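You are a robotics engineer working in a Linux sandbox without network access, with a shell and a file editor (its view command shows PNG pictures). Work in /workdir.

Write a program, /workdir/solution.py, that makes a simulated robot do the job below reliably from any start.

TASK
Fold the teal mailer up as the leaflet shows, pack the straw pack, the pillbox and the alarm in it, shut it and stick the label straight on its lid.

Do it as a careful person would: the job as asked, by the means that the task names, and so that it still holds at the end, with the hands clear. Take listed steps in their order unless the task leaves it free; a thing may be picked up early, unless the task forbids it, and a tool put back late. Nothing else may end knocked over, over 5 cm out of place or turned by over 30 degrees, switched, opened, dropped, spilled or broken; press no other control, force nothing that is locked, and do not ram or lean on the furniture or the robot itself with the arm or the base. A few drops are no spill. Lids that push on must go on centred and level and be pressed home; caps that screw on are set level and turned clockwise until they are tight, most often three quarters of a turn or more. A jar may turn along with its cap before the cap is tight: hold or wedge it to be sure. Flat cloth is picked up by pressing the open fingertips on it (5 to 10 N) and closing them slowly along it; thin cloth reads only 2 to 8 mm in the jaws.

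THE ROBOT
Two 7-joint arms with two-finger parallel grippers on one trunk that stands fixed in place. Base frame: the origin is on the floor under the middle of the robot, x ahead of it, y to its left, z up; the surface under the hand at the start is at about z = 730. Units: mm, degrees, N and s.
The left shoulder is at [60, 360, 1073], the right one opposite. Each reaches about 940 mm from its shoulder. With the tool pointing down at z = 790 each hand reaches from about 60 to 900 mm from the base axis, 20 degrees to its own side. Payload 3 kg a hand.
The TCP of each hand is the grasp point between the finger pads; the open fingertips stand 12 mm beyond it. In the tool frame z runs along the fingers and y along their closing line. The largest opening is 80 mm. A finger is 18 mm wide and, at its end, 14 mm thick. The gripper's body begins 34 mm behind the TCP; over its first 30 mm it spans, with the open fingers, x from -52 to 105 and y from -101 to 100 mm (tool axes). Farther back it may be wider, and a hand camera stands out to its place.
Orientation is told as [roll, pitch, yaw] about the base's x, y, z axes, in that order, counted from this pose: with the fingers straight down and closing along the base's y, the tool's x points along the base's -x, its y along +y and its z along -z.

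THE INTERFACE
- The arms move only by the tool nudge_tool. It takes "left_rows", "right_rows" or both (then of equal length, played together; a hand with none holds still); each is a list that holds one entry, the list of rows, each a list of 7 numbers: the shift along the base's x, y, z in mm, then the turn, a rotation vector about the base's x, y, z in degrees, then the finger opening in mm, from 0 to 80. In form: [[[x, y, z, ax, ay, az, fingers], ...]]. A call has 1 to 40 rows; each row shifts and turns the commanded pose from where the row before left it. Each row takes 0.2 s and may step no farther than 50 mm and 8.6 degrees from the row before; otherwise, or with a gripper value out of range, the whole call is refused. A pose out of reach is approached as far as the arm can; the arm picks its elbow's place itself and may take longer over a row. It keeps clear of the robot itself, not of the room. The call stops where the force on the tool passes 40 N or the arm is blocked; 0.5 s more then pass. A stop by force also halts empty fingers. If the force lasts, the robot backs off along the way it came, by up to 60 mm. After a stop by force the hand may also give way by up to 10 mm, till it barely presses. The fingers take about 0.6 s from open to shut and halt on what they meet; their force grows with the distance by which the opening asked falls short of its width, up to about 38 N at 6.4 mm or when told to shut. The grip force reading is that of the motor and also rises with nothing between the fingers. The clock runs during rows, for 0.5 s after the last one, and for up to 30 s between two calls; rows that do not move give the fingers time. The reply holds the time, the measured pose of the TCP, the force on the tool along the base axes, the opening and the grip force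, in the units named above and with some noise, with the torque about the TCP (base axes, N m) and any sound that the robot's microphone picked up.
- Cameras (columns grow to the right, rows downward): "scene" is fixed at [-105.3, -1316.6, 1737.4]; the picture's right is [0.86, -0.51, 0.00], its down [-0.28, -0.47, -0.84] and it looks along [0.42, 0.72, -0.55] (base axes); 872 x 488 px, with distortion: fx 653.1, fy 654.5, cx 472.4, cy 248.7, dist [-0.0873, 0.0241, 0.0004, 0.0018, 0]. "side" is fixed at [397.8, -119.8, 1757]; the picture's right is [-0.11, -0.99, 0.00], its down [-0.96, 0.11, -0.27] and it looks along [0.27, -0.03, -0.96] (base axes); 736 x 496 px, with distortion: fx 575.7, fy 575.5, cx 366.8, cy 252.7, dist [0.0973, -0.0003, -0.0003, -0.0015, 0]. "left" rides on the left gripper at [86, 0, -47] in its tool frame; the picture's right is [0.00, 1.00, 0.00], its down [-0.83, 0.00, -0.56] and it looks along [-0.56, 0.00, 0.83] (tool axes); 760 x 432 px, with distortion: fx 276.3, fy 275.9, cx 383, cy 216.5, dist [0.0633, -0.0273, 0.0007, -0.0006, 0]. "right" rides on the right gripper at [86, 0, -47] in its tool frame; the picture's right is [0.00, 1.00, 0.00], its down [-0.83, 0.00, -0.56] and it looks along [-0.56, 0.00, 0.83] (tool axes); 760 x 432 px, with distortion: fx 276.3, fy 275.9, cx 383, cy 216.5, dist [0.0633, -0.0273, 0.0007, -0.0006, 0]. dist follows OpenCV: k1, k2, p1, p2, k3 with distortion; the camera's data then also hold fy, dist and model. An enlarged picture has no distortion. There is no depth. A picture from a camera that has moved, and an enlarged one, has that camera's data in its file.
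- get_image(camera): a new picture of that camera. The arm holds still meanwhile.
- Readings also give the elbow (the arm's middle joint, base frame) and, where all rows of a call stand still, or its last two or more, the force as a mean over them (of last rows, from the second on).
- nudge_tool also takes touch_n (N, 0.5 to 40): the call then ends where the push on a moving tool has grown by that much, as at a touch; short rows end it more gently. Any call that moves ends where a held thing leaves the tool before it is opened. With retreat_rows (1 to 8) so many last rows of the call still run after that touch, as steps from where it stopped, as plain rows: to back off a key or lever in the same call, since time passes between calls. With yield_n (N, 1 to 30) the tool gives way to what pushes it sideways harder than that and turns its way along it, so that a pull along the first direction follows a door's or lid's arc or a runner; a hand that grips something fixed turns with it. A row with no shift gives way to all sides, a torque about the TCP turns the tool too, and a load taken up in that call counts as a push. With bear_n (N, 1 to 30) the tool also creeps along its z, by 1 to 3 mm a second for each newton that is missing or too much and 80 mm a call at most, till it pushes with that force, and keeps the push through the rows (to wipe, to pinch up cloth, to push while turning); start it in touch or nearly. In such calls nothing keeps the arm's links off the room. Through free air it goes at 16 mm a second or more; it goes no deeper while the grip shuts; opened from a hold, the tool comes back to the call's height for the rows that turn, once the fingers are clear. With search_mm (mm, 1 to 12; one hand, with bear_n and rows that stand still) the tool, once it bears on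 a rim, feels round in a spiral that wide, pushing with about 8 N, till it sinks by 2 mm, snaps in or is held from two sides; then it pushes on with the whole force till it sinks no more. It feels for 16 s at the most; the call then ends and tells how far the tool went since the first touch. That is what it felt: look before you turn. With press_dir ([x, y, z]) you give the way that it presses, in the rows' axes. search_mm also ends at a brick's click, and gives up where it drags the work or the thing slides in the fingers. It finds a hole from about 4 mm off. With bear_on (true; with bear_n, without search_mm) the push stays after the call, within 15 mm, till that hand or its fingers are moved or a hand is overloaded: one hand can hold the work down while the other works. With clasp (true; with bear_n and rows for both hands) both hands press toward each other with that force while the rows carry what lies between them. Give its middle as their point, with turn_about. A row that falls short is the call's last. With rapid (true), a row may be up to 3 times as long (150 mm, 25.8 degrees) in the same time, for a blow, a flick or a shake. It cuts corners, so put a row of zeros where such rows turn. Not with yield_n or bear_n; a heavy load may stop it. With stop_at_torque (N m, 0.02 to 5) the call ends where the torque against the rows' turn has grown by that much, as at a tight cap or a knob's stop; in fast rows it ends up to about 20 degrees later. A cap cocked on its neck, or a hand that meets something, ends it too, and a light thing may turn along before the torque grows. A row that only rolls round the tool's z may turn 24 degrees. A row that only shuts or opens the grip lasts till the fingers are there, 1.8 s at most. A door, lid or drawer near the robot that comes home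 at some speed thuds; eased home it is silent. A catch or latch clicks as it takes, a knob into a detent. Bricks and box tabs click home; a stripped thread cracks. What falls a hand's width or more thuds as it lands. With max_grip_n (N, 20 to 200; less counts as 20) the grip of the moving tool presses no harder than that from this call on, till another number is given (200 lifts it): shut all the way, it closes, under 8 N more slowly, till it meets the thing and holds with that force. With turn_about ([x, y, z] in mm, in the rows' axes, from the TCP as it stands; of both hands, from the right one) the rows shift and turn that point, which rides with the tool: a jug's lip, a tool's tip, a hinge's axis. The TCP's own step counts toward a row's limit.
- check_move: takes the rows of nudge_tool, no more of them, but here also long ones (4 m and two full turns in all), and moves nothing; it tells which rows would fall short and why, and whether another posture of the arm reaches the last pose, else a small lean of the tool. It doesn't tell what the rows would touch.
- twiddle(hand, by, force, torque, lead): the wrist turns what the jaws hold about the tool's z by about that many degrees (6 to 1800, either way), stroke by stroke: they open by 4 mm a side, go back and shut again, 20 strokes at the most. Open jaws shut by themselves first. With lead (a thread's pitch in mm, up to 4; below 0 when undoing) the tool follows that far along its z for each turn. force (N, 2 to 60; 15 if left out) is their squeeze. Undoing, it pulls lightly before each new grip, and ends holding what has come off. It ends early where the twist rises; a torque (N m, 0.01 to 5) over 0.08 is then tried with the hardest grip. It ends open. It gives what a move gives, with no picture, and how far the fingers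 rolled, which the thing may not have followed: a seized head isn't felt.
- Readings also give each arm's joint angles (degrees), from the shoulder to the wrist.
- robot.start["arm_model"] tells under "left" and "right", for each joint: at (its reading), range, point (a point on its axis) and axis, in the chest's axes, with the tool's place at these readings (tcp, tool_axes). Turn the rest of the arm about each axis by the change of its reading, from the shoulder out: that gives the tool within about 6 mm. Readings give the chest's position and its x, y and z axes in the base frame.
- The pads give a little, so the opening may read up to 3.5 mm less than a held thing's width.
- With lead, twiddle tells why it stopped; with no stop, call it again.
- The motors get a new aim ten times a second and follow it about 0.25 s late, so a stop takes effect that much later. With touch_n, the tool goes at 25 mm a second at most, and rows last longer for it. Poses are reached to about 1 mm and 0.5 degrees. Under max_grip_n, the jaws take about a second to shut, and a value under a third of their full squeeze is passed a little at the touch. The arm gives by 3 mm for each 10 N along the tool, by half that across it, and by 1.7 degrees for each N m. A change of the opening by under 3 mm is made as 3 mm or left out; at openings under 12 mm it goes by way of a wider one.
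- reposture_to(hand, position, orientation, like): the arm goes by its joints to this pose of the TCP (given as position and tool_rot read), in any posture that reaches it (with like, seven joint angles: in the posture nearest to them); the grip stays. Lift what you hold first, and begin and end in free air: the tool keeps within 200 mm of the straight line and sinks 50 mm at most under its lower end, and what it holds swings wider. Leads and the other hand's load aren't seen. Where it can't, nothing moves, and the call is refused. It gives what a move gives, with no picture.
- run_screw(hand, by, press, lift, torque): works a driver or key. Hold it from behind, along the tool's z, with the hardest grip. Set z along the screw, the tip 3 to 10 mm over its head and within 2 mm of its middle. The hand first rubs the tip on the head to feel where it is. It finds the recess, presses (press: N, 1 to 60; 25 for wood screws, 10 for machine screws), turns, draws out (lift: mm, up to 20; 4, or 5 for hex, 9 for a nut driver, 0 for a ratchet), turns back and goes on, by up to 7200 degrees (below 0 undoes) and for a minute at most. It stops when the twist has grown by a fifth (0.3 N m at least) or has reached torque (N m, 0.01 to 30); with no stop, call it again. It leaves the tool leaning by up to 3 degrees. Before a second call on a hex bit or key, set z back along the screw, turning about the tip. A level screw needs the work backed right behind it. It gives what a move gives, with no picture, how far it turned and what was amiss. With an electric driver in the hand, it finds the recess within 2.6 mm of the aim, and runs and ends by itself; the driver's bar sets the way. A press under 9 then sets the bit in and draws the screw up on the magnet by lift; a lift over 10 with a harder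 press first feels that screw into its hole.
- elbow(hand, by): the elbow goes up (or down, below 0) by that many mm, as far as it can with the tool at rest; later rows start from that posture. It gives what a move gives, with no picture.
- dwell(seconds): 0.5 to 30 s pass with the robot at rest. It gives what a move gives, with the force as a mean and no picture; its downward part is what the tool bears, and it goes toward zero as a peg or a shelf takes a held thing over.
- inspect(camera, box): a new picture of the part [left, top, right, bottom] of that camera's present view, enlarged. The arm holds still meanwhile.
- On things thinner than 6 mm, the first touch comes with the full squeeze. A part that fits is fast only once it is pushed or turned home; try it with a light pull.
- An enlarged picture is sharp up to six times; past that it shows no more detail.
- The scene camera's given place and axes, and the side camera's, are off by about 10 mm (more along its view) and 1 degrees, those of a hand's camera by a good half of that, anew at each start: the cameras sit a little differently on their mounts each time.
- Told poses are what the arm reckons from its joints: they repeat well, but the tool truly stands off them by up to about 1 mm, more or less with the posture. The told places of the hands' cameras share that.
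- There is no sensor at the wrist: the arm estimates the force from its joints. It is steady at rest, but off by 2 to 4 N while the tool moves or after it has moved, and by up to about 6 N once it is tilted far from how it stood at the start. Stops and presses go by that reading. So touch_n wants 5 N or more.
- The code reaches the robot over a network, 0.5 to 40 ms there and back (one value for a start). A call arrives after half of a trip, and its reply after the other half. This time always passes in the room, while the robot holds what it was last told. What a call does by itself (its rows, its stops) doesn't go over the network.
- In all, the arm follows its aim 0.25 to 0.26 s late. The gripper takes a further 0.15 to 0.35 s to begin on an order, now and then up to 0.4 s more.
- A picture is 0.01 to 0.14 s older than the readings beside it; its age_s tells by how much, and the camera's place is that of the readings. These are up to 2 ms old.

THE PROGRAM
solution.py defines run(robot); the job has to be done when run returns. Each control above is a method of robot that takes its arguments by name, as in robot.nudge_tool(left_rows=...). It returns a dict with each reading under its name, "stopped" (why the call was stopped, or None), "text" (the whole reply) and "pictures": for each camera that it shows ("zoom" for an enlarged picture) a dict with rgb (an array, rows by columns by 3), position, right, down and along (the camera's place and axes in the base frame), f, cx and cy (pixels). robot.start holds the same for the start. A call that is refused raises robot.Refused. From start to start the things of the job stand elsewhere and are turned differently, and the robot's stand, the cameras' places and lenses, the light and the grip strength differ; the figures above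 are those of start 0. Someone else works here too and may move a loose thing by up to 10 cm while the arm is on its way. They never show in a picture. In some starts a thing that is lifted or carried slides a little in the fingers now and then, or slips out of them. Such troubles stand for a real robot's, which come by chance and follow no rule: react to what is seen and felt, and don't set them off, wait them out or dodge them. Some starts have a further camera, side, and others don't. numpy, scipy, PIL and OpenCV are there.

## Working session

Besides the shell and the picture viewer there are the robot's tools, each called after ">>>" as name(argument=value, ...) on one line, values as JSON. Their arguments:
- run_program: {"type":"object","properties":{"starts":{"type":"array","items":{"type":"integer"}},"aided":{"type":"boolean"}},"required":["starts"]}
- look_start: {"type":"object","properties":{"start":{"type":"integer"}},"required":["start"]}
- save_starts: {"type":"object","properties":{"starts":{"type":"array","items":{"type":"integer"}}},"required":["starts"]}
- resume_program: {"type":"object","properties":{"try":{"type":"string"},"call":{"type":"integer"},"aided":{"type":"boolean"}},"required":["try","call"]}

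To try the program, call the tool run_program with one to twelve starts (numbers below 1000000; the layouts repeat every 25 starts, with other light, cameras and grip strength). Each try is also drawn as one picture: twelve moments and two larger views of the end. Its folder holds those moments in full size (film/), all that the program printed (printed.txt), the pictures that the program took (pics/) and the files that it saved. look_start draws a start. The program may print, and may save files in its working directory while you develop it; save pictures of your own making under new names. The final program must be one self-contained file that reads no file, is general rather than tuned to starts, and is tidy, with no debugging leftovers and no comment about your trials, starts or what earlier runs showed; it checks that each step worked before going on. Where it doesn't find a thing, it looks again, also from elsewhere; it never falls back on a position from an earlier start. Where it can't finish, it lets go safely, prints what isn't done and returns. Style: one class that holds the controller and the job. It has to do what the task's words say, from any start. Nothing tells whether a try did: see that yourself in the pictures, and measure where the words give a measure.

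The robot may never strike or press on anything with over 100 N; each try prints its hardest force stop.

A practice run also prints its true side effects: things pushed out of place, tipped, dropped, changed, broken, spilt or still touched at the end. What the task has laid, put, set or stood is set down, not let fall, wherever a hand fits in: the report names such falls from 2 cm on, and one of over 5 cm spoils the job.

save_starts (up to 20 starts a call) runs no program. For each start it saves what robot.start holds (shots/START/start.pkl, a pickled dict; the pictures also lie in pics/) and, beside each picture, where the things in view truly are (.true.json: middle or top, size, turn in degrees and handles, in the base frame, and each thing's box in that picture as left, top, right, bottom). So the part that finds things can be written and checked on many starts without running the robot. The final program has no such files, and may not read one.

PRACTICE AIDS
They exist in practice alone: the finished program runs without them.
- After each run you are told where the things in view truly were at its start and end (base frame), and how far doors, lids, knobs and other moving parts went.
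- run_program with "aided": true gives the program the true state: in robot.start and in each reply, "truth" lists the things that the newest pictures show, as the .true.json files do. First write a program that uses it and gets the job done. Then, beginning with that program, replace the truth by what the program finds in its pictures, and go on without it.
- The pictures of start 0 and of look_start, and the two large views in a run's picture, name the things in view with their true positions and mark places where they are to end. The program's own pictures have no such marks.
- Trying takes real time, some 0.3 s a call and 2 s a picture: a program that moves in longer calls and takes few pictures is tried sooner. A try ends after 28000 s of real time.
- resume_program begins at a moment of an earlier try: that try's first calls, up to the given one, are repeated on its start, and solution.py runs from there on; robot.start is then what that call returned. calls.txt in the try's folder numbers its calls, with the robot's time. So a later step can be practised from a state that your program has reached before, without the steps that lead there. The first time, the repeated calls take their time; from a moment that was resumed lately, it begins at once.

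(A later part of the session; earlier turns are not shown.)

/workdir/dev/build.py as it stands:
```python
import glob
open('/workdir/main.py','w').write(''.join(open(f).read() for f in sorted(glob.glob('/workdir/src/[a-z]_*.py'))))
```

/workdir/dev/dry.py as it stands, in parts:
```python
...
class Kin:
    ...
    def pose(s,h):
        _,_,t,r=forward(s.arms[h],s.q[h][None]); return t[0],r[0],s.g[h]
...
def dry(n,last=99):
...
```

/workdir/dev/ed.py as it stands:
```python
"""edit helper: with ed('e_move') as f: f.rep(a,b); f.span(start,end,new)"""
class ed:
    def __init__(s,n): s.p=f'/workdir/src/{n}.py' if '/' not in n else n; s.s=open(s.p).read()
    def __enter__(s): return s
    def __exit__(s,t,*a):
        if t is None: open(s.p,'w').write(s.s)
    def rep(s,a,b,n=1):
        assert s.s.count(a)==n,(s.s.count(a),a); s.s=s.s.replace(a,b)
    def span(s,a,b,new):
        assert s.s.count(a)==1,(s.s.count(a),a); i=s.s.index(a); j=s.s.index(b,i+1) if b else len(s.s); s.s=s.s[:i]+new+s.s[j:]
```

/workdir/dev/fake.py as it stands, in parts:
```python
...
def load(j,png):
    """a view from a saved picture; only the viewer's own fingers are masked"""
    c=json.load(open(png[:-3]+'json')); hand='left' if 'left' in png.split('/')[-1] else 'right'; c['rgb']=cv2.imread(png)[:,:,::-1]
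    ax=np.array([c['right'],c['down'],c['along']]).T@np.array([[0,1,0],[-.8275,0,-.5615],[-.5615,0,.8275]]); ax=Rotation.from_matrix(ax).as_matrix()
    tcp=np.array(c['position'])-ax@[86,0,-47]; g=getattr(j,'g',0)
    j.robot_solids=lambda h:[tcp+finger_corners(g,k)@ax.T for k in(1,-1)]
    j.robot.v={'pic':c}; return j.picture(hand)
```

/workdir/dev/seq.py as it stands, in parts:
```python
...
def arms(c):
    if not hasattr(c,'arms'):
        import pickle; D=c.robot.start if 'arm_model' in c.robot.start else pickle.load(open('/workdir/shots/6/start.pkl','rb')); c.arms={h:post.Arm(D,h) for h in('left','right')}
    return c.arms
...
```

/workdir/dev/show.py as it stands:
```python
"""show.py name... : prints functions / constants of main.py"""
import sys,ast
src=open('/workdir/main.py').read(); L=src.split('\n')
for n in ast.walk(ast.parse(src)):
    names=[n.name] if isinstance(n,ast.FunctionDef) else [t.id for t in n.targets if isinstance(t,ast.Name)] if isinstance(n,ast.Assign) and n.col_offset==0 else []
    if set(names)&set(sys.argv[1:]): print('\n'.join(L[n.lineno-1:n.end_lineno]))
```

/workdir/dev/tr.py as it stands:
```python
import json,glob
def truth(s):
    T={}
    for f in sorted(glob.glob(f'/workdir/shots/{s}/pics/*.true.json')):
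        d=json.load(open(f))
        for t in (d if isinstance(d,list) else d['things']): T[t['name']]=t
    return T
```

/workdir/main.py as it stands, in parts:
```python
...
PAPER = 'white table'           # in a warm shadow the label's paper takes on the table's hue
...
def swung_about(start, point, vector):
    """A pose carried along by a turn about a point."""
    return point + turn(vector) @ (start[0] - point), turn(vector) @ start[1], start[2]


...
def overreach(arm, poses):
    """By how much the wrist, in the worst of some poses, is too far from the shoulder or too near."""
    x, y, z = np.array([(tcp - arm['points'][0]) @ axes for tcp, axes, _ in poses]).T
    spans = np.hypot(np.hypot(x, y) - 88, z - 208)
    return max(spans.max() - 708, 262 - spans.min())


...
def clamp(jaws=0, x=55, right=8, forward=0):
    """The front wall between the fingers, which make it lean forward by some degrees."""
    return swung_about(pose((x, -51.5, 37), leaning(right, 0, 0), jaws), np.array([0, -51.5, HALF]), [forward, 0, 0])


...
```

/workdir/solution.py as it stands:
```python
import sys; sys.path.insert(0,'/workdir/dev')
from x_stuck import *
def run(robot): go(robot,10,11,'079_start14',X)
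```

```bash
cd /workdir/dev; export OMP_NUM_THREADS=1 OPENBLAS_NUM_THREADS=1; python - <<'E'
from ed import *
with ed('c_paths') as f:
    f.rep('''    """The front wall between the fingers, which make it lean forward by some degrees."""
    return swung_about(pose((x, -51.5, 37),''','''    """The front wall between the pads, which make it lean forward by some degrees. They take only
    its upper part: card that sits deeper may catch on a finger."""
    return swung_about(pose((x, -51.5, 46),''')
E
python build.py
printf "import sys; sys.path.insert(0,'/workdir/dev')\nfrom wrap import *\ndef run(robot): go(robot)\n" > ../solution.py; (timeout 200 python dry.py 14 > /tmp/d1.txt 2>&1 &) ; timeout 200 python dry.py 19 > /tmp/d2.txt 2>&1; sleep 8; tail -n 25 /tmp/d1.txt /tmp/d2.txt | cut -c1-200
```

```text
==> /tmp/d1.txt <==
14 edge 430 wall [ 510 -140  -80] tray [605 -40 -90] lid [505  60 -90] t 1071 real 63
   1 make room:  | park straw [660 361 270]; park alarm [510 311 270]
   2 raise the front wall:  | push [ 510. -140.  -80.]
   18 stick the label on: fix r 8 | 

==> /tmp/d2.txt <==
19 edge 334 wall [404   0 -90] tray [560  60 -90] lid [480   0 -90] t 1079 real 64
   1 make room:  | park alarm [444 405  90]; park straw [684 405   0]
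   2 raise the front wall:  | push [404.   0. -90.]
   18 stick the label on: reach r -54, fix r 8 | 
```

```bash
cd /workdir/dev; cat dry.py; python - <<'E'
import json,glob
for n in range(25):
    p=glob.glob('/workdir/shots/%d/**/*.true.json'%n,recursive=True); d={}
    for q in p:
        T=json.load(open(q)); T=T['things'] if isinstance(T,dict) and 'things' in T else T
        for t in T: d[t['name']]=t
    t=d.get('label'); print(n,t and (t['centre'],t['yaw']),end='; ')
E
```

```text
"""kinematic dry run: python dry.py layouts..."""
import sys,pickle,time,numpy as np; sys.path.insert(0,'/workdir'); sys.path.insert(0,'/workdir/dev')
if __name__=='__main__' and len(sys.argv)>1 and sys.argv[1]=='b': exec(open('/workdir/dev/build.py').read()); sys.argv.pop(1)
from main import *; import main
from tr import truth
np.set_printoptions(precision=0,suppress=True,linewidth=200)
# edge,left,leaflet
ENV={0:(428,436,(928,-96,-100)),1:(382,586,(920,96,-93)),2:(428,486,(960,-56,-101)),3:(334,584,(848,96,-98)),4:(334,434,(788,-264,-86)),5:(384,638,(860,8,-92)),
6:(284,560,(745,-10,-72)),7:(334,500,(830,-140,-95)),8:(432,560,(900,60,-83)),9:(334,560,(830,20,-102)),10:(432,586,(944,-8,-86)),11:(432,560,(950,100,-88)),12:(384,534,(892,-72,-86)),
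13:(334,600,(810,50,-95)),14:(430,486,(920,36,-87)),15:(384,480,(890,-30,-72)),16:(284,634,(788,104,-108)),17:(284,430,(790,-60,-82)),18:(384,480,(895,-90,-90)),19:(334,480,(840,-220,-97)),
20:(334,634,(868,144,-78)),21:(334,560,(860,-40,-100)),22:(430,434,(928,-56,-96)),23:(284,560,(770,-20,-85)),24:(384,400,(885,-140,-86))}
class Refused(Exception): pass
class Kin:
    Refused=Refused
    def __init__(s,n):
        s.start=pickle.load(open(f'/workdir/shots/{n}/start.pkl','rb')); s.arms={h:arm_model(s.start,h) for h in HANDS}; s.q={h:np.array(s.start[h+'_joint angles'],float) for h in HANDS}
        s.g={h:80. for h in HANDS}; s.t=0; s.cmd={h:s.pose(h)[:2] for h in HANDS}; s.worst={}; s.job=None; s.width=0
    def pose(s,h):
        _,_,t,r=forward(s.arms[h],s.q[h][None]); return t[0],r[0],s.g[h]
    def reply(s):
        r={'stopped':None,'text':'click','t':s.t}
        for h in HANDS:
            t,R,g=s.pose(h); r[h+'_position']=t; r[h+'_tool_rot']=Rotation.from_matrix(R@TOOL_DOWN).as_euler('xyz',degrees=True); r[h+'_gripper_width']=max(g,s.width if h=='left' else 0); r[h+'_joint angles']=s.q[h]; r[h+'_grasp_force']=0
        return r
    def low(s,k,v): s.worst[k]=min(s.worst.get(k,1e9),v)
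    def check(s):
        j=s.job; P={h:s.pose(h) for h in HANDS}; B={h:arm_balls(s.arms[h],s.q[h]) for h in HANDS}
        s.low('arms',arm_gap(B['left'],B['right']))
        t,R,_=P['right']; pts=np.vstack([lo+(hi-lo)*GRID for lo,hi in HAND_BOXES[:4]])@R.T+t; s.low('hands',box_gap(HAND_BOXES[:4],[P['left']],pts))
        M=mailer_points(j.place,j.fold)
        for h in HANDS:
            s.low('room '+h[0],joint_room(s.arms[h],s.q[h])); s.low('reach '+h[0],-overreach(s.arms[h],[P[h]]))
            s.low('fix '+h[0],min(box_gap(HAND_BOXES,[P[h]],j.fixtures),(cdist(B[h][:8],j.fixtures).min(1)-BALL_RADII[:8]).min()))
            s.low('link '+h[0],min((cdist(B[h][:8],M).min(1)-BALL_RADII[:8]).min(),(B[h][:8,2]-TABLE-BALL_RADII[:8]).min()))
            I=[j.item_points(n) for n in j.loose_items() if n!=j.target]
            if I: s.low('item '+h[0],box_gap(HAND_BOXES,[P[h]],np.vstack(I)))
    def nudge_tool(s,left_rows=None,right_rows=None,**k):
        rows={h:r[0] for h,r in(('left',left_rows),('right',right_rows)) if r}; n=len(next(iter(rows.values()))); assert 1<=n<=40,n
        for i in range(n):
            for h in rows:
                r=np.array(rows[h][i]); assert np.linalg.norm(r[:3])<=50 and np.linalg.norm(r[3:6])<=8.6 and 0<=r[6]<=80,r
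                t,R=s.cmd[h]; t=t+r[:3]; R=turn(r[3:6])@R; s.cmd[h]=(t,R); s.g[h]=r[6]
                q=follow(s.arms[h],s.q[h][None],[(t,R,0)])[-1]; s.q[h]=step_toward(s.arms[h],q,t,R)[0]
            s.t+=.2
            if i%2==0 or i==n-1: s.check()
        s.t+=.5; return s.reply()
    def dwell(s,seconds): s.t+=seconds; return s.reply()
    def reposture_to(s,hand,position,orientation,like):
        s.q[hand]=np.array(like); s.cmd[hand]=s.pose(hand)[:2]; s.t+=3; s.low('posture',0); s.check(); return s.reply()
GRID=np.indices((3,5,3)).reshape(3,-1).T/[2,4,2]
LIM={'arms':25,'hands':5,'room':5,'reach':-6,'fix':12,'link':15,'item':4,'posture':-1}
class Dry(MailerJob):
    target=None
    def survey(s):
        T=truth(s.n); P=lambda n:np.array([*T[n]['centre'][:2],T[n]['yaw']],float); s.place=P('teal mailer'); s.things={n:P(n) for n in THINGS}
        s.edge,s.left_edge,s.leaflet=ENV[s.n]; s.fixtures=np.vstack([leaflet_points(s.leaflet),block_points(feeder_of(s.things['label']),FEEDER)])
        s.overview(430); m=placed(s.place,(0,78))
        for over in (pose((130,0,TRAVEL),tool(0),0),pose((160,-30,TRAVEL),tool(45,10,-135),0)): s.move({h:posed((min(m[0],680),m[1],-90),[over],k) for k,h in SIDES.items()})
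    def picture(s,h): return None
    def look(s,expected=()):
        s.fold.update(expected); s.bent.update(expected); s.rest(); s.target=None
    def find_thing(s,n,v,about=None): return s.things[n]
    def find_ear(s,ear):
        if 'back' in ear: s.fold['back wall']=68
        return 90
    def find_held(s,*a): return np.zeros(3)
    def holds(s,w): return True
    def touch_table(s,*h): s.felt={k:0 for k in HANDS}
    def pick_up(s,n):
        s.target=n; r=super().pick_up(n)
        if r[2]>0: s.notes.append('grip %s %d'%(n[:5],r[2]))
        return r
    def set_down(s,n,p,*a): s.notes.append('park %s %s'%(n[:5],p)); super().set_down(n,p,*a)
    def push_blank(s,g): super().push_blank(g); s.notes.append('push %s'%s.place)
    def packed(s,n): s.stack+=16; del s.things[n]; return True
    def label_place(s): return np.zeros(3)
    def attempt(s,action,*a):
        def act():
            try: action()
            except RuntimeError as e: s.notes.append('ERR '+str(e)); raise
        super().attempt(act,*a)
def dry(n,last=99):
    k=Kin(n); j=Dry(k); j.n=n; k.job=j; j.notes=[]; t0=time.time(); out=[]
    for i,(what,f) in enumerate(j.steps()[:last]):
        k.worst={}
        try: f()
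        except RuntimeError as e: out.append(f'   {i} FAILED {e} {j.notes}'); break
        bad=['%s %.0f'%(a,v) for a,v in k.worst.items() if v<LIM[a.split()[0]]]
        if bad or j.notes: out.append(f'   {i} {what[:22]}: '+', '.join(bad)+' | '+'; '.join(j.notes))
        j.notes=[]
    print(n,'edge',j.edge,'wall',j.wall_place,'tray',j.tray_place,'lid',j.lid_place,'t %.0f'%k.t,'real %.0f'%(time.time()-t0)); print('\n'.join(out),flush=True); return j
if __name__=='__main__':
    for n in sys.argv[1:]: dry(*map(int,n.split(':')))
0 ([617.0, -499.0, 805.0], -97.0); 1 ([725.0, -372.0, 805.0], -102.0); 2 ([613.0, -456.0, 805.0], -78.0); 3 ([669.0, -275.0, 805.0], -93.0); 4 ([605.0, -410.0, 805.0], -98.0); 5 ([660.0, -339.0, 805.0], -106.0); 6 ([622.0, -354.0, 805.0], -68.0); 7 ([631.0, -442.0, 805.0], -120.0); 8 ([738.0, -353.0, 805.0], -72.0); 9 ([570.0, -351.0, 805.0], -102.0); 10 ([815.0, -351.0, 805.0], -69.0); 11 ([789.0, -319.0, 805.0], -95.0); 12 ([573.0, -445.0, 805.0], -95.0); 13 ([709.0, -368.0, 805.0], -95.0); 14 ([841.0, -440.0, 805.0], -112.0); 15 ([676.0, -501.0, 805.0], -65.0); 16 ([467.0, -302.0, 805.0], -119.0); 17 ([529.0, -496.0, 805.0], -121.0); 18 ([767.0, -469.0, 805.0], -101.0); 19 ([548.0, -455.0, 805.0], -95.0); 20 ([599.0, -314.0, 805.0], -87.0); 21 ([705.0, -344.0, 805.0], -72.0); 22 ([590.0, -566.0, 805.0], -78.0); 23 ([483.0, -383.0, 805.0], -64.0); 24 ([634.0, -439.0, 805.0], -120.0); 
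```

```bash
cd /workdir/dev; export OMP_NUM_THREADS=1 OPENBLAS_NUM_THREADS=1; python show.py overreach; cat > /tmp/w.py <<'E'
import sys; sys.path.insert(0,'/workdir/dev')
from dry import *
import traceback
old=Kin.check
def chk(s):
    old(s); P=s.pose('right'); o=overreach(s.arms['right'],[P])
    if o>6: print(round(o),P[0],P[1][:,2]*10,s.q['right'],[f.name for f in traceback.extract_stack()[-7:-2]])
Kin.check=chk
dry(19)
E
python /tmp/w.py | cut -c1-220 | tail -20
```

```text
def overreach(arm, poses):
    """By how much the wrist, in the worst of some poses, is too far from the shoulder or too near."""
    x, y, z = np.array([(tcp - arm['points'][0]) @ axes for tcp, axes, _ in poses]).T
    spans = np.hypot(np.hypot(x, y) - 88, z - 208)
    return max(spans.max() - 708, 262 - spans.min())
54 [ 450. -446.  904.] [ 7. -1. -7.] [-127.   58.   85.  163. -139.   31.  -11.] ['lay_label', 'peel_label', 'jump', '<genexpr>', 'reposture']
54 [ 450. -446.  904.] [ 7. -1. -7.] [-127.   58.   85.  163. -139.   31.  -11.] ['act', 'lay_label', 'peel_label', 'move', 'play']
26 [ 465. -448.  871.] [ 7. -1. -7.] [-119.   61.   77.  159. -146.   35.   -8.] ['act', 'lay_label', 'peel_label', 'move', 'play']
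19 edge 334 wall [404   0 -90] tray [560  60 -90] lid [480   0 -90] t 1079 real 64
   1 make room:  | park alarm [444 405  90]; park straw [684 405   0]
   2 raise the front wall:  | push [404.   0. -90.]
   18 stick the label on: reach r -54, fix r 8 | 
```

>>> run_program(starts=[19,20,21,22,24,16,135,14], aided=true)

```text
start 19: the program ran to its end; ended at 1212 s after 567 calls; force stops 1, the hardest at 40 N; side effects: none; picture: runs/085_start19/film.png
truly, at the start (base frame, mm): teal mailer middle [475.0, -145.0, 731.0], turned -88.0 degrees; straw pack middle [620.0, 138.0, 738.0], turned 83.0 degrees; teal mailer inside top [479.0, -145.0, 733.0], turned -88.0 degrees; pillbox middle [767.0, 230.0, 738.0], turned 57.0 degrees; alarm middle [470.0, 303.0, 737.0], turned 95.0 degrees; label middle [548.0, -455.0, 805.0], turned -95.0 degrees; label feeder middle [591.0, -459.0, 767.0], turned -95.0 degrees; teal mailer right back ear middle [561.0, -255.0, 731.0], turned to 0.0 degrees (shut 90.0, open 0.0); teal mailer right lid wing middle [643.0, -244.0, 731.0], turned to 0.0 degrees (shut 90.0, open 0.0); teal mailer left inner wall middle [467.0, 48.0, 731.0], turned to -0.0 degrees (shut 90.0, open 0.0); teal mailer right inner wall middle [483.0, -339.0, 731.0], turned to -0.0 degrees (shut 90.0, open 0.0); teal mailer right wall top middle [481.0, -305.0, 731.0], turned to -0.0 degrees (shut 90.0, open 0.0); teal mailer right outer wall middle [480.0, -270.0, 731.0], turned to -0.0 degrees (shut 90.0, open 0.0); teal mailer left wall top middle [468.0, 14.0, 731.0], turned to -0.0 degrees (shut 90.0, open 0.0); teal mailer back wall middle [558.0, -142.0, 731.0], turned to -0.0 degrees (shut 90.0, open 0.0); teal mailer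 lid middle [639.0, -139.0, 731.0], turned to -0.0 degrees (shut 90.0, open 0.0)
truly, at the end (base frame, mm): teal mailer middle [480.0, -1.0, 731.0], turned -90.0 degrees; straw pack middle [486.0, 0.0, 741.0], turned 90.0 degrees; teal mailer inside top [484.0, -1.0, 733.0], turned -90.0 degrees; pillbox middle [484.0, 1.0, 757.0], turned 90.0 degrees; alarm middle [485.0, 1.0, 772.0], turned 89.0 degrees; label middle [546.0, -456.0, 805.0], turned -97.0 degrees; teal mailer left wall top middle [480.0, 90.0, 794.0], turned to 90.4 degrees (shut 90.0, open 0.0); teal mailer right wall top middle [480.0, -91.0, 794.0], turned to 93.5 degrees (shut 90.0, open 0.0); teal mailer left lid wing middle [482.0, 80.0, 769.0], turned to 93.6 degrees (shut 90.0, open 0.0); teal mailer right lid wing middle [481.0, -81.0, 769.0], turned to 93.4 degrees (shut 90.0, open 0.0); teal mailer left outer wall middle [480.0, 93.0, 763.0], turned to 89.6 degrees (shut 90.0, open 0.0); teal mailer right outer wall middle [480.0, -94.0, 763.0], turned to 89.6 degrees (shut 90.0, open 0.0); teal mailer left inner wall middle [480.0, 86.0, 764.0], turned to 88.9 degrees (shut 90.0, open 0.0); teal mailer right inner wall middle [480.0, -87.0, 763.0], turned to 85.8 degrees (shut 90.0, open 0.0); teal mailer left front ear middle [451.0, 90.0, 762.0], turned to 89.4 degrees (shut 90.0, open 0.0); teal mailer left back ear middle [509.0, 89.0, 761.0], turned to 89.5 degrees (shut 90.0, open 0.0)
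truly, parts that move: teal mailer right back ear turns from 90 (shut) to 0 (open) degrees: 0 at the start, -12.7 to 148.7 on the way, 89.5 at the end; teal mailer right lid wing turns from 90 (shut) to 0 (open) degrees: 0 at the start, 0 to 157.2 on the way, 93.4 at the end; teal mailer left inner wall turns from 90 (shut) to 0 (open) degrees: -0 at the start, -0 to 111.3 on the way, 88.9 at the end; teal mailer right inner wall turns from 90 (shut) to 0 (open) degrees: -0 at the start, -0 to 118.6 on the way, 85.8 at the end; teal mailer right wall top turns from 90 (shut) to 0 (open) degrees: -0 at the start, -0 to 93.9 on the way, 93.5 at the end; teal mailer right outer wall turns from 90 (shut) to 0 (open) degrees: -0 at the start, -0.2 to 90.4 on the way, 89.6 at the end; teal mailer left wall top turns from 90 (shut) to 0 (open) degrees: -0 at the start, -0 to 97.7 on the way, 90.4 at the end; teal mailer back wall turns from 90 (shut) to 0 (open) degrees: -0 at the start, -0 to 147.9 on the way, 91.1 at the end
Interrupted: the item slipped out of the fingers
Interrupted: stopped in row 1 (right hand): the force on the tool passed its limit at 40 N (the readings are from after the stop); the commanded pose is now the measured one
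Gave up (the label does not lie straight on the lid). Not done: smooth the label down.

start 20: the program ran to its end; ended at 1374 s after 648 calls; force stops 2, the hardest at 53 N; side effects: none; picture: runs/085_start20/film.png
truly, at the start (base frame, mm): teal mailer middle [516.0, -14.0, 731.0], turned 7.0 degrees; straw pack middle [721.0, 231.0, 738.0], turned 122.0 degrees; teal mailer inside top [515.0, -10.0, 733.0], turned 7.0 degrees; pillbox middle [632.0, 370.0, 738.0], turned 141.0 degrees; alarm middle [486.0, 324.0, 737.0], turned 81.0 degrees; label middle [599.0, -314.0, 805.0], turned -87.0 degrees; teal mailer right front ear middle [637.0, -81.0, 731.0], turned to -0.0 degrees (shut 90.0, open 0.0); label feeder middle [642.0, -312.0, 767.0], turned -87.0 degrees; teal mailer front wall middle [526.0, -96.0, 731.0], turned to 0.0 degrees (shut 90.0, open 0.0); teal mailer tuck flap middle [485.0, 227.0, 731.0], turned to -0.0 degrees (shut 90.0, open 0.0); teal mailer right outer wall middle [640.0, 2.0, 731.0], turned to -0.0 degrees (shut 90.0, open 0.0); teal mailer right wall top middle [674.0, 6.0, 731.0], turned to -0.0 degrees (shut 90.0, open 0.0); teal mailer right inner wall middle [708.0, 10.0, 731.0], turned to -0.0 degrees (shut 90.0, open 0.0); teal mailer right lid wing middle [599.0, 162.0, 731.0], turned to 0.0 degrees (shut 90.0, open 0.0); teal mailer left front ear middle [414.0, -109.0, 731.0], turned to -0.0 degrees (shut 90.0, open 0.0); teal mailer lid middle [495.0, 149.0, 731.0], turned to -0.0 degrees (shut 90.0, open 0.0)
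truly, at the end (base frame, mm): teal mailer middle [501.0, 38.0, 731.0], turned -89.0 degrees; straw pack middle [508.0, 39.0, 741.0], turned 91.0 degrees; teal mailer inside top [505.0, 38.0, 733.0], turned -89.0 degrees; pillbox middle [507.0, 38.0, 757.0], turned 91.0 degrees; alarm middle [505.0, 40.0, 772.0], turned 91.0 degrees; label middle [506.0, 18.0, 794.0], turned -89.0 degrees; teal mailer right wall top middle [503.0, -52.0, 794.0], turned to 93.3 degrees (shut 90.0, open 0.0); teal mailer left wall top middle [500.0, 128.0, 794.0], turned to 91.7 degrees (shut 90.0, open 0.0); teal mailer right lid wing middle [505.0, -43.0, 769.0], turned to 93.1 degrees (shut 90.0, open 0.0); teal mailer left lid wing middle [501.0, 118.0, 769.0], turned to 95.1 degrees (shut 90.0, open 0.0); teal mailer right outer wall middle [503.0, -56.0, 763.0], turned to 89.6 degrees (shut 90.0, open 0.0); teal mailer left outer wall middle [500.0, 131.0, 763.0], turned to 89.6 degrees (shut 90.0, open 0.0); teal mailer left inner wall middle [500.0, 124.0, 764.0], turned to 87.6 degrees (shut 90.0, open 0.0); teal mailer right inner wall middle [503.0, -48.0, 763.0], turned to 86.0 degrees (shut 90.0, open 0.0); teal mailer right front ear middle [474.0, -53.0, 762.0], turned to 89.4 degrees (shut 90.0, open 0.0); teal mailer left back ear middle [528.0, 129.0, 761.0], turned to 89.5 degrees (shut 90.0, open 0.0)
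truly, parts that move: teal mailer right front ear turns from 90 (shut) to 0 (open) degrees: -0 at the start, -19 to 152.3 on the way, 89.4 at the end; teal mailer front wall turns from 90 (shut) to 0 (open) degrees: 0 at the start, 0 to 143.3 on the way, 89.3 at the end; teal mailer tuck flap turns from 90 (shut) to 0 (open) degrees: -0 at the start, -0.1 to 118 on the way, 88.1 at the end; teal mailer right outer wall turns from 90 (shut) to 0 (open) degrees: -0 at the start, -0.1 to 90.4 on the way, 89.6 at the end; teal mailer right wall top turns from 90 (shut) to 0 (open) degrees: -0 at the start, -0 to 93.7 on the way, 93.3 at the end; teal mailer right inner wall turns from 90 (shut) to 0 (open) degrees: -0 at the start, -0 to 116.9 on the way, 86 at the end; teal mailer right lid wing turns from 90 (shut) to 0 (open) degrees: 0 at the start, 0 to 156.7 on the way, 93.1 at the end; teal mailer left front ear turns from 90 (shut) to 0 (open) degrees: -0 at the start, -19 to 159 on the way, 89.4 at the end
Interrupted: stopped in row 27 (right hand): the force on the tool passed its limit at 49 N (the readings are from after the stop); the commanded pose is now the measured one
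Interrupted: the item slipped out of the fingers
The mailer is folded, packed, shut and labelled.

start 21: the program ran to its end; ended at 1142 s after 524 calls; force stops 0; side effects: none; picture: runs/085_start21/film.png
truly, at the start (base frame, mm): teal mailer middle [473.0, -53.0, 731.0], turned -96.0 degrees; straw pack middle [715.0, 138.0, 738.0], turned 120.0 degrees; teal mailer inside top [477.0, -54.0, 733.0], turned -96.0 degrees; pillbox middle [817.0, 346.0, 738.0], turned 18.0 degrees; alarm middle [646.0, 298.0, 737.0], turned 99.0 degrees; label middle [705.0, -344.0, 805.0], turned -72.0 degrees; teal mailer right back ear middle [542.0, -174.0, 731.0], turned to 0.0 degrees (shut 90.0, open 0.0); teal mailer right outer wall middle [459.0, -177.0, 731.0], turned to -0.0 degrees (shut 90.0, open 0.0); teal mailer right wall top middle [455.0, -212.0, 731.0], turned to -0.0 degrees (shut 90.0, open 0.0); teal mailer right inner wall middle [452.0, -246.0, 731.0], turned to -0.0 degrees (shut 90.0, open 0.0); teal mailer right lid wing middle [625.0, -176.0, 731.0], turned to 0.0 degrees (shut 90.0, open 0.0); teal mailer back wall middle [556.0, -62.0, 731.0], turned to -0.0 degrees (shut 90.0, open 0.0); teal mailer right front ear middle [380.0, -156.0, 731.0], turned to -0.0 degrees (shut 90.0, open 0.0); teal mailer lid middle [637.0, -71.0, 731.0], turned to -0.0 degrees (shut 90.0, open 0.0); teal mailer front wall middle [391.0, -44.0, 731.0], turned to -0.0 degrees (shut 90.0, open 0.0); teal mailer left inner wall middle [495.0, 140.0, 731.0], turned to -0.0 degrees (shut 90.0, open 0.0)
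truly, at the end (base frame, mm): teal mailer middle [482.0, -3.0, 731.0], turned -90.0 degrees; straw pack middle [488.0, -1.0, 741.0], turned 90.0 degrees; teal mailer inside top [486.0, -3.0, 733.0], turned -90.0 degrees; pillbox middle [487.0, -6.0, 757.0], turned 90.0 degrees; alarm middle [485.0, -1.0, 772.0], turned 91.0 degrees; label middle [484.0, -22.0, 794.0], turned -89.0 degrees; teal mailer right wall top middle [482.0, -94.0, 794.0], turned to 93.7 degrees (shut 90.0, open 0.0); teal mailer left wall top middle [481.0, 87.0, 794.0], turned to 91.0 degrees (shut 90.0, open 0.0); teal mailer right lid wing middle [483.0, -84.0, 769.0], turned to 94.5 degrees (shut 90.0, open 0.0); teal mailer right outer wall middle [482.0, -97.0, 763.0], turned to 89.6 degrees (shut 90.0, open 0.0); teal mailer left lid wing middle [483.0, 78.0, 769.0], turned to 91.4 degrees (shut 90.0, open 0.0); teal mailer left outer wall middle [481.0, 90.0, 763.0], turned to 89.6 degrees (shut 90.0, open 0.0); teal mailer right inner wall middle [482.0, -90.0, 763.0], turned to 85.7 degrees (shut 90.0, open 0.0); teal mailer left inner wall middle [481.0, 83.0, 764.0], turned to 88.4 degrees (shut 90.0, open 0.0); teal mailer right front ear middle [453.0, -94.0, 762.0], turned to 89.4 degrees (shut 90.0, open 0.0); teal mailer right back ear middle [510.0, -93.0, 761.0], turned to 89.5 degrees (shut 90.0, open 0.0)
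truly, parts that move: teal mailer right back ear turns from 90 (shut) to 0 (open) degrees: 0 at the start, -10.5 to 152.3 on the way, 89.5 at the end; teal mailer right outer wall turns from 90 (shut) to 0 (open) degrees: -0 at the start, -0.1 to 90.4 on the way, 89.6 at the end; teal mailer right wall top turns from 90 (shut) to 0 (open) degrees: -0 at the start, -0 to 93.9 on the way, 93.7 at the end; teal mailer right inner wall turns from 90 (shut) to 0 (open) degrees: -0 at the start, -0 to 118.6 on the way, 85.7 at the end; teal mailer right lid wing turns from 90 (shut) to 0 (open) degrees: 0 at the start, -1.4 to 159.5 on the way, 94.5 at the end; teal mailer back wall turns from 90 (shut) to 0 (open) degrees: -0 at the start, -0 to 146.5 on the way, 91.1 at the end; teal mailer right front ear turns from 90 (shut) to 0 (open) degrees: -0 at the start, -24.2 to 154.7 on the way, 89.4 at the end; teal mailer lid turns from 90 (shut) to 0 (open) degrees: -0 at the start, -100.5 to 91.5 on the way, 91.5 at the end
The mailer is folded, packed, shut and labelled.

start 22: the program ran to its end; ended at 1291 s after 605 calls; force stops 0; side effects: none; picture: runs/085_start22/film.png
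truly, at the start (base frame, mm): teal mailer middle [668.0, -165.0, 731.0], turned 165.0 degrees; straw pack middle [562.0, 284.0, 738.0], turned -33.0 degrees; teal mailer inside top [667.0, -169.0, 733.0], turned 165.0 degrees; pillbox middle [700.0, 108.0, 738.0], turned 149.0 degrees; alarm middle [581.0, 102.0, 737.0], turned -9.0 degrees; label middle [590.0, -566.0, 805.0], turned -78.0 degrees; teal mailer lid middle [624.0, -324.0, 731.0], turned to -0.0 degrees (shut 90.0, open 0.0); teal mailer back wall middle [646.0, -246.0, 731.0], turned to -0.0 degrees (shut 90.0, open 0.0); teal mailer right lid wing middle [523.0, -296.0, 731.0], turned to 0.0 degrees (shut 90.0, open 0.0); teal mailer tuck flap middle [603.0, -399.0, 731.0], turned to -0.0 degrees (shut 90.0, open 0.0); teal mailer right back ear middle [538.0, -214.0, 731.0], turned to 0.0 degrees (shut 90.0, open 0.0); teal mailer left lid wing middle [725.0, -352.0, 731.0], turned to 0.0 degrees (shut 90.0, open 0.0); teal mailer left back ear middle [755.0, -274.0, 731.0], turned to 0.0 degrees (shut 90.0, open 0.0); teal mailer right outer wall middle [548.0, -132.0, 731.0], turned to -0.0 degrees (shut 90.0, open 0.0); teal mailer right wall top middle [514.0, -123.0, 731.0], turned to -0.0 degrees (shut 90.0, open 0.0); teal mailer left outer wall middle [789.0, -199.0, 731.0], turned to -0.0 degrees (shut 90.0, open 0.0)
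truly, at the end (base frame, mm): teal mailer middle [498.0, 56.0, 731.0], turned -89.0 degrees; straw pack middle [503.0, 56.0, 741.0], turned -90.0 degrees; teal mailer inside top [502.0, 56.0, 733.0], turned -89.0 degrees; pillbox middle [500.0, 57.0, 757.0], turned -90.0 degrees; alarm middle [500.0, 57.0, 772.0], turned -90.0 degrees; label middle [500.0, 35.0, 794.0], turned -87.0 degrees; teal mailer right wall top middle [499.0, -34.0, 794.0], turned to 93.3 degrees (shut 90.0, open 0.0); teal mailer left wall top middle [496.0, 146.0, 794.0], turned to 91.7 degrees (shut 90.0, open 0.0); teal mailer right lid wing middle [501.0, -24.0, 769.0], turned to 94.3 degrees (shut 90.0, open 0.0); teal mailer right outer wall middle [499.0, -38.0, 763.0], turned to 89.6 degrees (shut 90.0, open 0.0); teal mailer left lid wing middle [498.0, 136.0, 769.0], turned to 94.3 degrees (shut 90.0, open 0.0); teal mailer left outer wall middle [496.0, 149.0, 763.0], turned to 89.6 degrees (shut 90.0, open 0.0); teal mailer right inner wall middle [499.0, -31.0, 763.0], turned to 86.0 degrees (shut 90.0, open 0.0); teal mailer left inner wall middle [496.0, 142.0, 764.0], turned to 87.7 degrees (shut 90.0, open 0.0); teal mailer right front ear middle [470.0, -35.0, 762.0], turned to 89.5 degrees (shut 90.0, open 0.0); teal mailer left front ear middle [467.0, 145.0, 762.0], turned to 89.4 degrees (shut 90.0, open 0.0)
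truly, parts that move: teal mailer lid turns from 90 (shut) to 0 (open) degrees: -0 at the start, -101 to 91.5 on the way, 91.5 at the end; teal mailer back wall turns from 90 (shut) to 0 (open) degrees: -0 at the start, -0 to 145.9 on the way, 91.1 at the end; teal mailer right lid wing turns from 90 (shut) to 0 (open) degrees: 0 at the start, 0 to 158.3 on the way, 94.3 at the end; teal mailer tuck flap turns from 90 (shut) to 0 (open) degrees: -0 at the start, -1.4 to 118.2 on the way, 88.1 at the end; teal mailer right back ear turns from 90 (shut) to 0 (open) degrees: 0 at the start, -9.6 to 150.7 on the way, 89.5 at the end; teal mailer left lid wing turns from 90 (shut) to 0 (open) degrees: 0 at the start, -1.8 to 158.8 on the way, 94.3 at the end; teal mailer left back ear turns from 90 (shut) to 0 (open) degrees: 0 at the start, -22.5 to 147.7 on the way, 89.5 at the end; teal mailer right outer wall turns from 90 (shut) to 0 (open) degrees: -0 at the start, -0.1 to 90.5 on the way, 89.6 at the end
The mailer is folded, packed, shut and labelled.

start 24: the program ran to its end; ended at 1186 s after 558 calls; force stops 0; side effects: none; picture: runs/085_start24/film.png
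truly, at the start (base frame, mm): teal mailer middle [537.0, -168.0, 731.0], turned -97.0 degrees; straw pack middle [498.0, 163.0, 738.0], turned -94.0 degrees; teal mailer inside top [541.0, -168.0, 733.0], turned -97.0 degrees; pillbox middle [742.0, 23.0, 738.0], turned 45.0 degrees; alarm middle [652.0, 134.0, 737.0], turned -153.0 degrees; label middle [634.0, -439.0, 805.0], turned -120.0 degrees; teal mailer left inner wall middle [559.0, 25.0, 731.0], turned to -0.0 degrees (shut 90.0, open 0.0); teal mailer left wall top middle [555.0, -9.0, 731.0], turned to -0.0 degrees (shut 90.0, open 0.0); teal mailer right outer wall middle [522.0, -292.0, 731.0], turned to -0.0 degrees (shut 90.0, open 0.0); teal mailer right wall top middle [518.0, -327.0, 731.0], turned to -0.0 degrees (shut 90.0, open 0.0); teal mailer right inner wall middle [514.0, -360.0, 731.0], turned to -0.0 degrees (shut 90.0, open 0.0); teal mailer right back ear middle [605.0, -289.0, 731.0], turned to 0.0 degrees (shut 90.0, open 0.0); teal mailer right front ear middle [443.0, -270.0, 731.0], turned to -0.0 degrees (shut 90.0, open 0.0); teal mailer left outer wall middle [551.0, -44.0, 731.0], turned to -0.0 degrees (shut 90.0, open 0.0); teal mailer left back ear middle [631.0, -66.0, 731.0], turned to 0.0 degrees (shut 90.0, open 0.0); teal mailer back wall middle [619.0, -178.0, 731.0], turned to -0.0 degrees (shut 90.0, open 0.0)
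truly, at the end (base frame, mm): teal mailer middle [479.0, 0.0, 731.0], turned -88.0 degrees; straw pack middle [483.0, 1.0, 741.0], turned -88.0 degrees; teal mailer inside top [483.0, 1.0, 733.0], turned -88.0 degrees; pillbox middle [481.0, 2.0, 757.0], turned 92.0 degrees; alarm middle [481.0, 2.0, 772.0], turned -89.0 degrees; label middle [480.0, -21.0, 794.0], turned -88.0 degrees; teal mailer left wall top middle [476.0, 91.0, 795.0], turned to 90.4 degrees (shut 90.0, open 0.0); teal mailer right wall top middle [481.0, -90.0, 794.0], turned to 93.6 degrees (shut 90.0, open 0.0); teal mailer left lid wing middle [478.0, 81.0, 769.0], turned to 94.9 degrees (shut 90.0, open 0.0); teal mailer right lid wing middle [482.0, -80.0, 769.0], turned to 94.5 degrees (shut 90.0, open 0.0); teal mailer left outer wall middle [476.0, 94.0, 763.0], turned to 89.6 degrees (shut 90.0, open 0.0); teal mailer right outer wall middle [481.0, -93.0, 763.0], turned to 89.6 degrees (shut 90.0, open 0.0); teal mailer left inner wall middle [476.0, 87.0, 764.0], turned to 89.0 degrees (shut 90.0, open 0.0); teal mailer right inner wall middle [481.0, -86.0, 763.0], turned to 85.7 degrees (shut 90.0, open 0.0); teal mailer left back ear middle [504.0, 91.0, 761.0], turned to 89.5 degrees (shut 90.0, open 0.0); teal mailer left front ear middle [447.0, 90.0, 762.0], turned to 89.4 degrees (shut 90.0, open 0.0)
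truly, parts that move: teal mailer left inner wall turns from 90 (shut) to 0 (open) degrees: -0 at the start, -0 to 109.4 on the way, 89 at the end; teal mailer left wall top turns from 90 (shut) to 0 (open) degrees: -0 at the start, -0 to 97.7 on the way, 90.4 at the end; teal mailer right outer wall turns from 90 (shut) to 0 (open) degrees: -0 at the start, -0.1 to 90.5 on the way, 89.6 at the end; teal mailer right wall top turns from 90 (shut) to 0 (open) degrees: -0 at the start, -0 to 94 on the way, 93.6 at the end; teal mailer right inner wall turns from 90 (shut) to 0 (open) degrees: -0 at the start, -0 to 115 on the way, 85.7 at the end; teal mailer right back ear turns from 90 (shut) to 0 (open) degrees: 0 at the start, -9.9 to 150.8 on the way, 89.5 at the end; teal mailer right front ear turns from 90 (shut) to 0 (open) degrees: -0 at the start, -17.8 to 154.7 on the way, 89.4 at the end; teal mailer left outer wall turns from 90 (shut) to 0 (open) degrees: -0 at the start, -0.1 to 90.4 on the way, 89.6 at the end
The mailer is folded, packed, shut and labelled.

start 16: the program ran to its end; ended at 1462 s after 702 calls; force stops 3, the hardest at 40 N; side effects: none; picture: runs/085_start16/film.png
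truly, at the start (base frame, mm): teal mailer middle [387.0, 33.0, 731.0], turned -81.0 degrees; straw pack middle [494.0, 496.0, 738.0], turned -2.0 degrees; teal mailer inside top [391.0, 34.0, 733.0], turned -81.0 degrees; pillbox middle [432.0, 360.0, 738.0], turned 139.0 degrees; alarm middle [468.0, 258.0, 737.0], turned 141.0 degrees; label middle [467.0, -302.0, 805.0], turned -119.0 degrees; teal mailer left inner wall middle [356.0, 224.0, 731.0], turned to -0.0 degrees (shut 90.0, open 0.0); teal mailer left wall top middle [362.0, 191.0, 731.0], turned to -0.0 degrees (shut 90.0, open 0.0); teal mailer left outer wall middle [367.0, 157.0, 731.0], turned to -0.0 degrees (shut 90.0, open 0.0); teal mailer left back ear middle [450.0, 157.0, 731.0], turned to 0.0 degrees (shut 90.0, open 0.0); teal mailer left lid wing middle [533.0, 163.0, 731.0], turned to 0.0 degrees (shut 90.0, open 0.0); teal mailer right lid wing middle [566.0, -45.0, 731.0], turned to 0.0 degrees (shut 90.0, open 0.0); teal mailer left front ear middle [289.0, 131.0, 731.0], turned to -0.0 degrees (shut 90.0, open 0.0); teal mailer right back ear middle [485.0, -65.0, 731.0], turned to 0.0 degrees (shut 90.0, open 0.0); label feeder middle [505.0, -323.0, 767.0], turned -119.0 degrees; teal mailer right inner wall middle [417.0, -158.0, 731.0], turned to -0.0 degrees (shut 90.0, open 0.0)
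truly, at the end (base frame, mm): teal mailer middle [494.0, 58.0, 731.0], turned -90.0 degrees; straw pack middle [499.0, 59.0, 741.0], turned -90.0 degrees; teal mailer inside top [498.0, 58.0, 733.0], turned -90.0 degrees; pillbox middle [496.0, 60.0, 757.0], turned 91.0 degrees; alarm middle [497.0, 61.0, 772.0], turned 91.0 degrees; label middle [495.0, 37.0, 794.0], turned -90.0 degrees; teal mailer right wall top middle [495.0, -32.0, 794.0], turned to 93.7 degrees (shut 90.0, open 0.0); teal mailer left wall top middle [494.0, 149.0, 794.0], turned to 91.1 degrees (shut 90.0, open 0.0); teal mailer right lid wing middle [496.0, -22.0, 769.0], turned to 94.9 degrees (shut 90.0, open 0.0); teal mailer right outer wall middle [495.0, -35.0, 763.0], turned to 89.6 degrees (shut 90.0, open 0.0); teal mailer left lid wing middle [496.0, 138.0, 769.0], turned to 95.1 degrees (shut 90.0, open 0.0); teal mailer left outer wall middle [494.0, 152.0, 763.0], turned to 89.6 degrees (shut 90.0, open 0.0); teal mailer right inner wall middle [495.0, -28.0, 763.0], turned to 85.6 degrees (shut 90.0, open 0.0); teal mailer left inner wall middle [494.0, 145.0, 764.0], turned to 88.3 degrees (shut 90.0, open 0.0); teal mailer right front ear middle [466.0, -32.0, 762.0], turned to 89.5 degrees (shut 90.0, open 0.0); teal mailer right back ear middle [523.0, -32.0, 761.0], turned to 89.5 degrees (shut 90.0, open 0.0)
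truly, parts that move: teal mailer left inner wall turns from 90 (shut) to 0 (open) degrees: -0 at the start, -0 to 109.9 on the way, 88.3 at the end; teal mailer left wall top turns from 90 (shut) to 0 (open) degrees: -0 at the start, -0 to 98 on the way, 91.1 at the end; teal mailer left outer wall turns from 90 (shut) to 0 (open) degrees: -0 at the start, -0.1 to 90.4 on the way, 89.6 at the end; teal mailer left back ear turns from 90 (shut) to 0 (open) degrees: 0 at the start, -24.8 to 150.8 on the way, 89.5 at the end; teal mailer left lid wing turns from 90 (shut) to 0 (open) degrees: 0 at the start, -1.7 to 159.7 on the way, 95.1 at the end; teal mailer right lid wing turns from 90 (shut) to 0 (open) degrees: 0 at the start, 0 to 159.5 on the way, 94.9 at the end; teal mailer left front ear turns from 90 (shut) to 0 (open) degrees: -0 at the start, -19.6 to 155.3 on the way, 89.4 at the end; teal mailer right back ear turns from 90 (shut) to 0 (open) degrees: 0 at the start, -10.9 to 150.5 on the way, 89.5 at the end
Interrupted: stopped in row 1 (right hand): the arm was blocked (arm near the robot's body); the commanded pose is now the measured one
Interrupted: the blank does not get to the edge of the table
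The mailer is folded, packed, shut and labelled.

start 135: the program ran to its end; ended at 1250 s after 598 calls; force stops 0; side effects: none; picture: runs/085_start135/film.png
truly, at the start (base frame, mm): teal mailer middle [584.0, 60.0, 731.0], turned 38.0 degrees; straw pack middle [685.0, 277.0, 738.0], turned 12.0 degrees; teal mailer inside top [581.0, 63.0, 733.0], turned 38.0 degrees; pillbox middle [901.0, 338.0, 738.0], turned 41.0 degrees; alarm middle [520.0, 407.0, 737.0], turned 91.0 degrees; label middle [815.0, -351.0, 805.0], turned -69.0 degrees; teal mailer tuck flap middle [433.0, 249.0, 731.0], turned to -0.0 degrees (shut 90.0, open 0.0); teal mailer left front ear middle [546.0, -74.0, 731.0], turned to -0.0 degrees (shut 90.0, open 0.0); teal mailer lid middle [481.0, 189.0, 731.0], turned to -0.0 degrees (shut 90.0, open 0.0); teal mailer right lid wing middle [564.0, 254.0, 731.0], turned to 0.0 degrees (shut 90.0, open 0.0); teal mailer left wall top middle [458.0, -40.0, 731.0], turned to -0.0 degrees (shut 90.0, open 0.0); teal mailer left inner wall middle [432.0, -61.0, 731.0], turned to -0.0 degrees (shut 90.0, open 0.0); teal mailer left outer wall middle [486.0, -18.0, 731.0], turned to -0.0 degrees (shut 90.0, open 0.0); teal mailer back wall middle [532.0, 125.0, 731.0], turned to -0.0 degrees (shut 90.0, open 0.0); teal mailer right back ear middle [621.0, 194.0, 731.0], turned to 0.0 degrees (shut 90.0, open 0.0); teal mailer left lid wing middle [399.0, 123.0, 731.0], turned to 0.0 degrees (shut 90.0, open 0.0)
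truly, at the end (base frame, mm): teal mailer middle [510.0, 76.0, 731.0], turned -90.0 degrees; straw pack middle [515.0, 76.0, 741.0], turned 90.0 degrees; teal mailer inside top [514.0, 76.0, 733.0], turned -90.0 degrees; pillbox middle [513.0, 78.0, 757.0], turned 90.0 degrees; label middle [509.0, 55.0, 794.0], turned -89.0 degrees; teal mailer right wall top middle [509.0, -14.0, 794.0], turned to 93.4 degrees (shut 90.0, open 0.0); teal mailer left wall top middle [510.0, 166.0, 794.0], turned to 90.5 degrees (shut 90.0, open 0.0); teal mailer right lid wing middle [511.0, -4.0, 769.0], turned to 93.8 degrees (shut 90.0, open 0.0); teal mailer right outer wall middle [509.0, -18.0, 763.0], turned to 89.6 degrees (shut 90.0, open 0.0); teal mailer left lid wing middle [511.0, 157.0, 769.0], turned to 92.8 degrees (shut 90.0, open 0.0); teal mailer left outer wall middle [510.0, 170.0, 763.0], turned to 89.6 degrees (shut 90.0, open 0.0); teal mailer right inner wall middle [509.0, -10.0, 763.0], turned to 86.0 degrees (shut 90.0, open 0.0); teal mailer left inner wall middle [510.0, 162.0, 764.0], turned to 88.9 degrees (shut 90.0, open 0.0); teal mailer right front ear middle [480.0, -14.0, 762.0], turned to 89.5 degrees (shut 90.0, open 0.0); teal mailer right back ear middle [537.0, -14.0, 761.0], turned to 89.5 degrees (shut 90.0, open 0.0); teal mailer left front ear middle [481.0, 166.0, 762.0], turned to 89.4 degrees (shut 90.0, open 0.0)
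truly, parts that move: teal mailer tuck flap turns from 90 (shut) to 0 (open) degrees: -0 at the start, -0.2 to 118.2 on the way, 88.1 at the end; teal mailer left front ear turns from 90 (shut) to 0 (open) degrees: -0 at the start, -20 to 153.9 on the way, 89.4 at the end; teal mailer lid turns from 90 (shut) to 0 (open) degrees: -0 at the start, -100.2 to 91.5 on the way, 91.5 at the end; teal mailer right lid wing turns from 90 (shut) to 0 (open) degrees: 0 at the start, -1 to 158.3 on the way, 93.8 at the end; teal mailer left wall top turns from 90 (shut) to 0 (open) degrees: -0 at the start, -0 to 97.8 on the way, 90.5 at the end; teal mailer left inner wall turns from 90 (shut) to 0 (open) degrees: -0 at the start, -0 to 105.9 on the way, 88.9 at the end; teal mailer left outer wall turns from 90 (shut) to 0 (open) degrees: -0 at the start, -0.4 to 90.4 on the way, 89.6 at the end; teal mailer back wall turns from 90 (shut) to 0 (open) degrees: -0 at the start, -0.1 to 145.7 on the way, 91.1 at the end
The mailer is folded, packed, shut and labelled.

start 14: the program ran to its end; ended at 1185 s after 564 calls; force stops 0; side effects: none; picture: runs/085_start14/film.png
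truly, at the start (base frame, mm): teal mailer middle [599.0, -141.0, 731.0], turned -115.0 degrees; straw pack middle [626.0, 282.0, 738.0], turned -100.0 degrees; teal mailer inside top [602.0, -143.0, 733.0], turned -115.0 degrees; pillbox middle [787.0, 292.0, 738.0], turned -89.0 degrees; alarm middle [536.0, 232.0, 737.0], turned -85.0 degrees; label middle [841.0, -440.0, 805.0], turned -112.0 degrees; teal mailer right outer wall middle [545.0, -254.0, 731.0], turned to -0.0 degrees (shut 90.0, open 0.0); teal mailer right wall top middle [530.0, -285.0, 731.0], turned to -0.0 degrees (shut 90.0, open 0.0); teal mailer right back ear middle [624.0, -278.0, 731.0], turned to 0.0 degrees (shut 90.0, open 0.0); teal mailer right inner wall middle [516.0, -316.0, 731.0], turned to -0.0 degrees (shut 90.0, open 0.0); teal mailer right front ear middle [477.0, -208.0, 731.0], turned to -0.0 degrees (shut 90.0, open 0.0); teal mailer back wall middle [674.0, -177.0, 731.0], turned to -0.0 degrees (shut 90.0, open 0.0); teal mailer front wall middle [524.0, -106.0, 731.0], turned to 0.0 degrees (shut 90.0, open 0.0); teal mailer right lid wing middle [702.0, -306.0, 731.0], turned to 0.0 degrees (shut 90.0, open 0.0); teal mailer lid middle [747.0, -211.0, 731.0], turned to -0.0 degrees (shut 90.0, open 0.0); teal mailer left outer wall middle [652.0, -28.0, 731.0], turned to -0.0 degrees (shut 90.0, open 0.0)
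truly, at the end (base frame, mm): teal mailer middle [502.0, 37.0, 731.0], turned -90.0 degrees; straw pack middle [507.0, 37.0, 741.0], turned -90.0 degrees; pillbox middle [506.0, 38.0, 757.0], turned -91.0 degrees; label middle [504.0, 17.0, 794.0], turned -91.0 degrees; teal mailer right wall top middle [502.0, -54.0, 794.0], turned to 93.4 degrees (shut 90.0, open 0.0); teal mailer left wall top middle [502.0, 127.0, 794.0], turned to 91.9 degrees (shut 90.0, open 0.0); teal mailer right lid wing middle [504.0, -44.0, 769.0], turned to 93.5 degrees (shut 90.0, open 0.0); teal mailer right outer wall middle [502.0, -57.0, 763.0], turned to 89.6 degrees (shut 90.0, open 0.0); teal mailer left lid wing middle [504.0, 117.0, 769.0], turned to 94.2 degrees (shut 90.0, open 0.0); teal mailer left outer wall middle [502.0, 130.0, 763.0], turned to 89.6 degrees (shut 90.0, open 0.0); teal mailer right inner wall middle [502.0, -50.0, 763.0], turned to 86.0 degrees (shut 90.0, open 0.0); teal mailer left inner wall middle [502.0, 123.0, 764.0], turned to 87.5 degrees (shut 90.0, open 0.0); teal mailer right front ear middle [473.0, -53.0, 762.0], turned to 89.4 degrees (shut 90.0, open 0.0); teal mailer right back ear middle [531.0, -53.0, 761.0], turned to 89.5 degrees (shut 90.0, open 0.0); teal mailer left front ear middle [473.0, 127.0, 762.0], turned to 89.4 degrees (shut 90.0, open 0.0); teal mailer lid middle [503.0, 37.0, 792.0], turned to 91.5 degrees (shut 90.0, open 0.0)
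truly, parts that move: teal mailer right outer wall turns from 90 (shut) to 0 (open) degrees: -0 at the start, -0.1 to 90.4 on the way, 89.6 at the end; teal mailer right wall top turns from 90 (shut) to 0 (open) degrees: -0 at the start, -0 to 93.9 on the way, 93.4 at the end; teal mailer right back ear turns from 90 (shut) to 0 (open) degrees: 0 at the start, -9.1 to 149.9 on the way, 89.5 at the end; teal mailer right inner wall turns from 90 (shut) to 0 (open) degrees: -0 at the start, -0 to 116.3 on the way, 86 at the end; teal mailer right front ear turns from 90 (shut) to 0 (open) degrees: -0 at the start, -20.8 to 154.7 on the way, 89.4 at the end; teal mailer back wall turns from 90 (shut) to 0 (open) degrees: -0 at the start, -0 to 145.8 on the way, 91.1 at the end; teal mailer front wall turns from 90 (shut) to 0 (open) degrees: 0 at the start, 0 to 143.9 on the way, 89.4 at the end; teal mailer right lid wing turns from 90 (shut) to 0 (open) degrees: 0 at the start, 0 to 157.1 on the way, 93.5 at the end
The mailer is folded, packed, shut and labelled.
```

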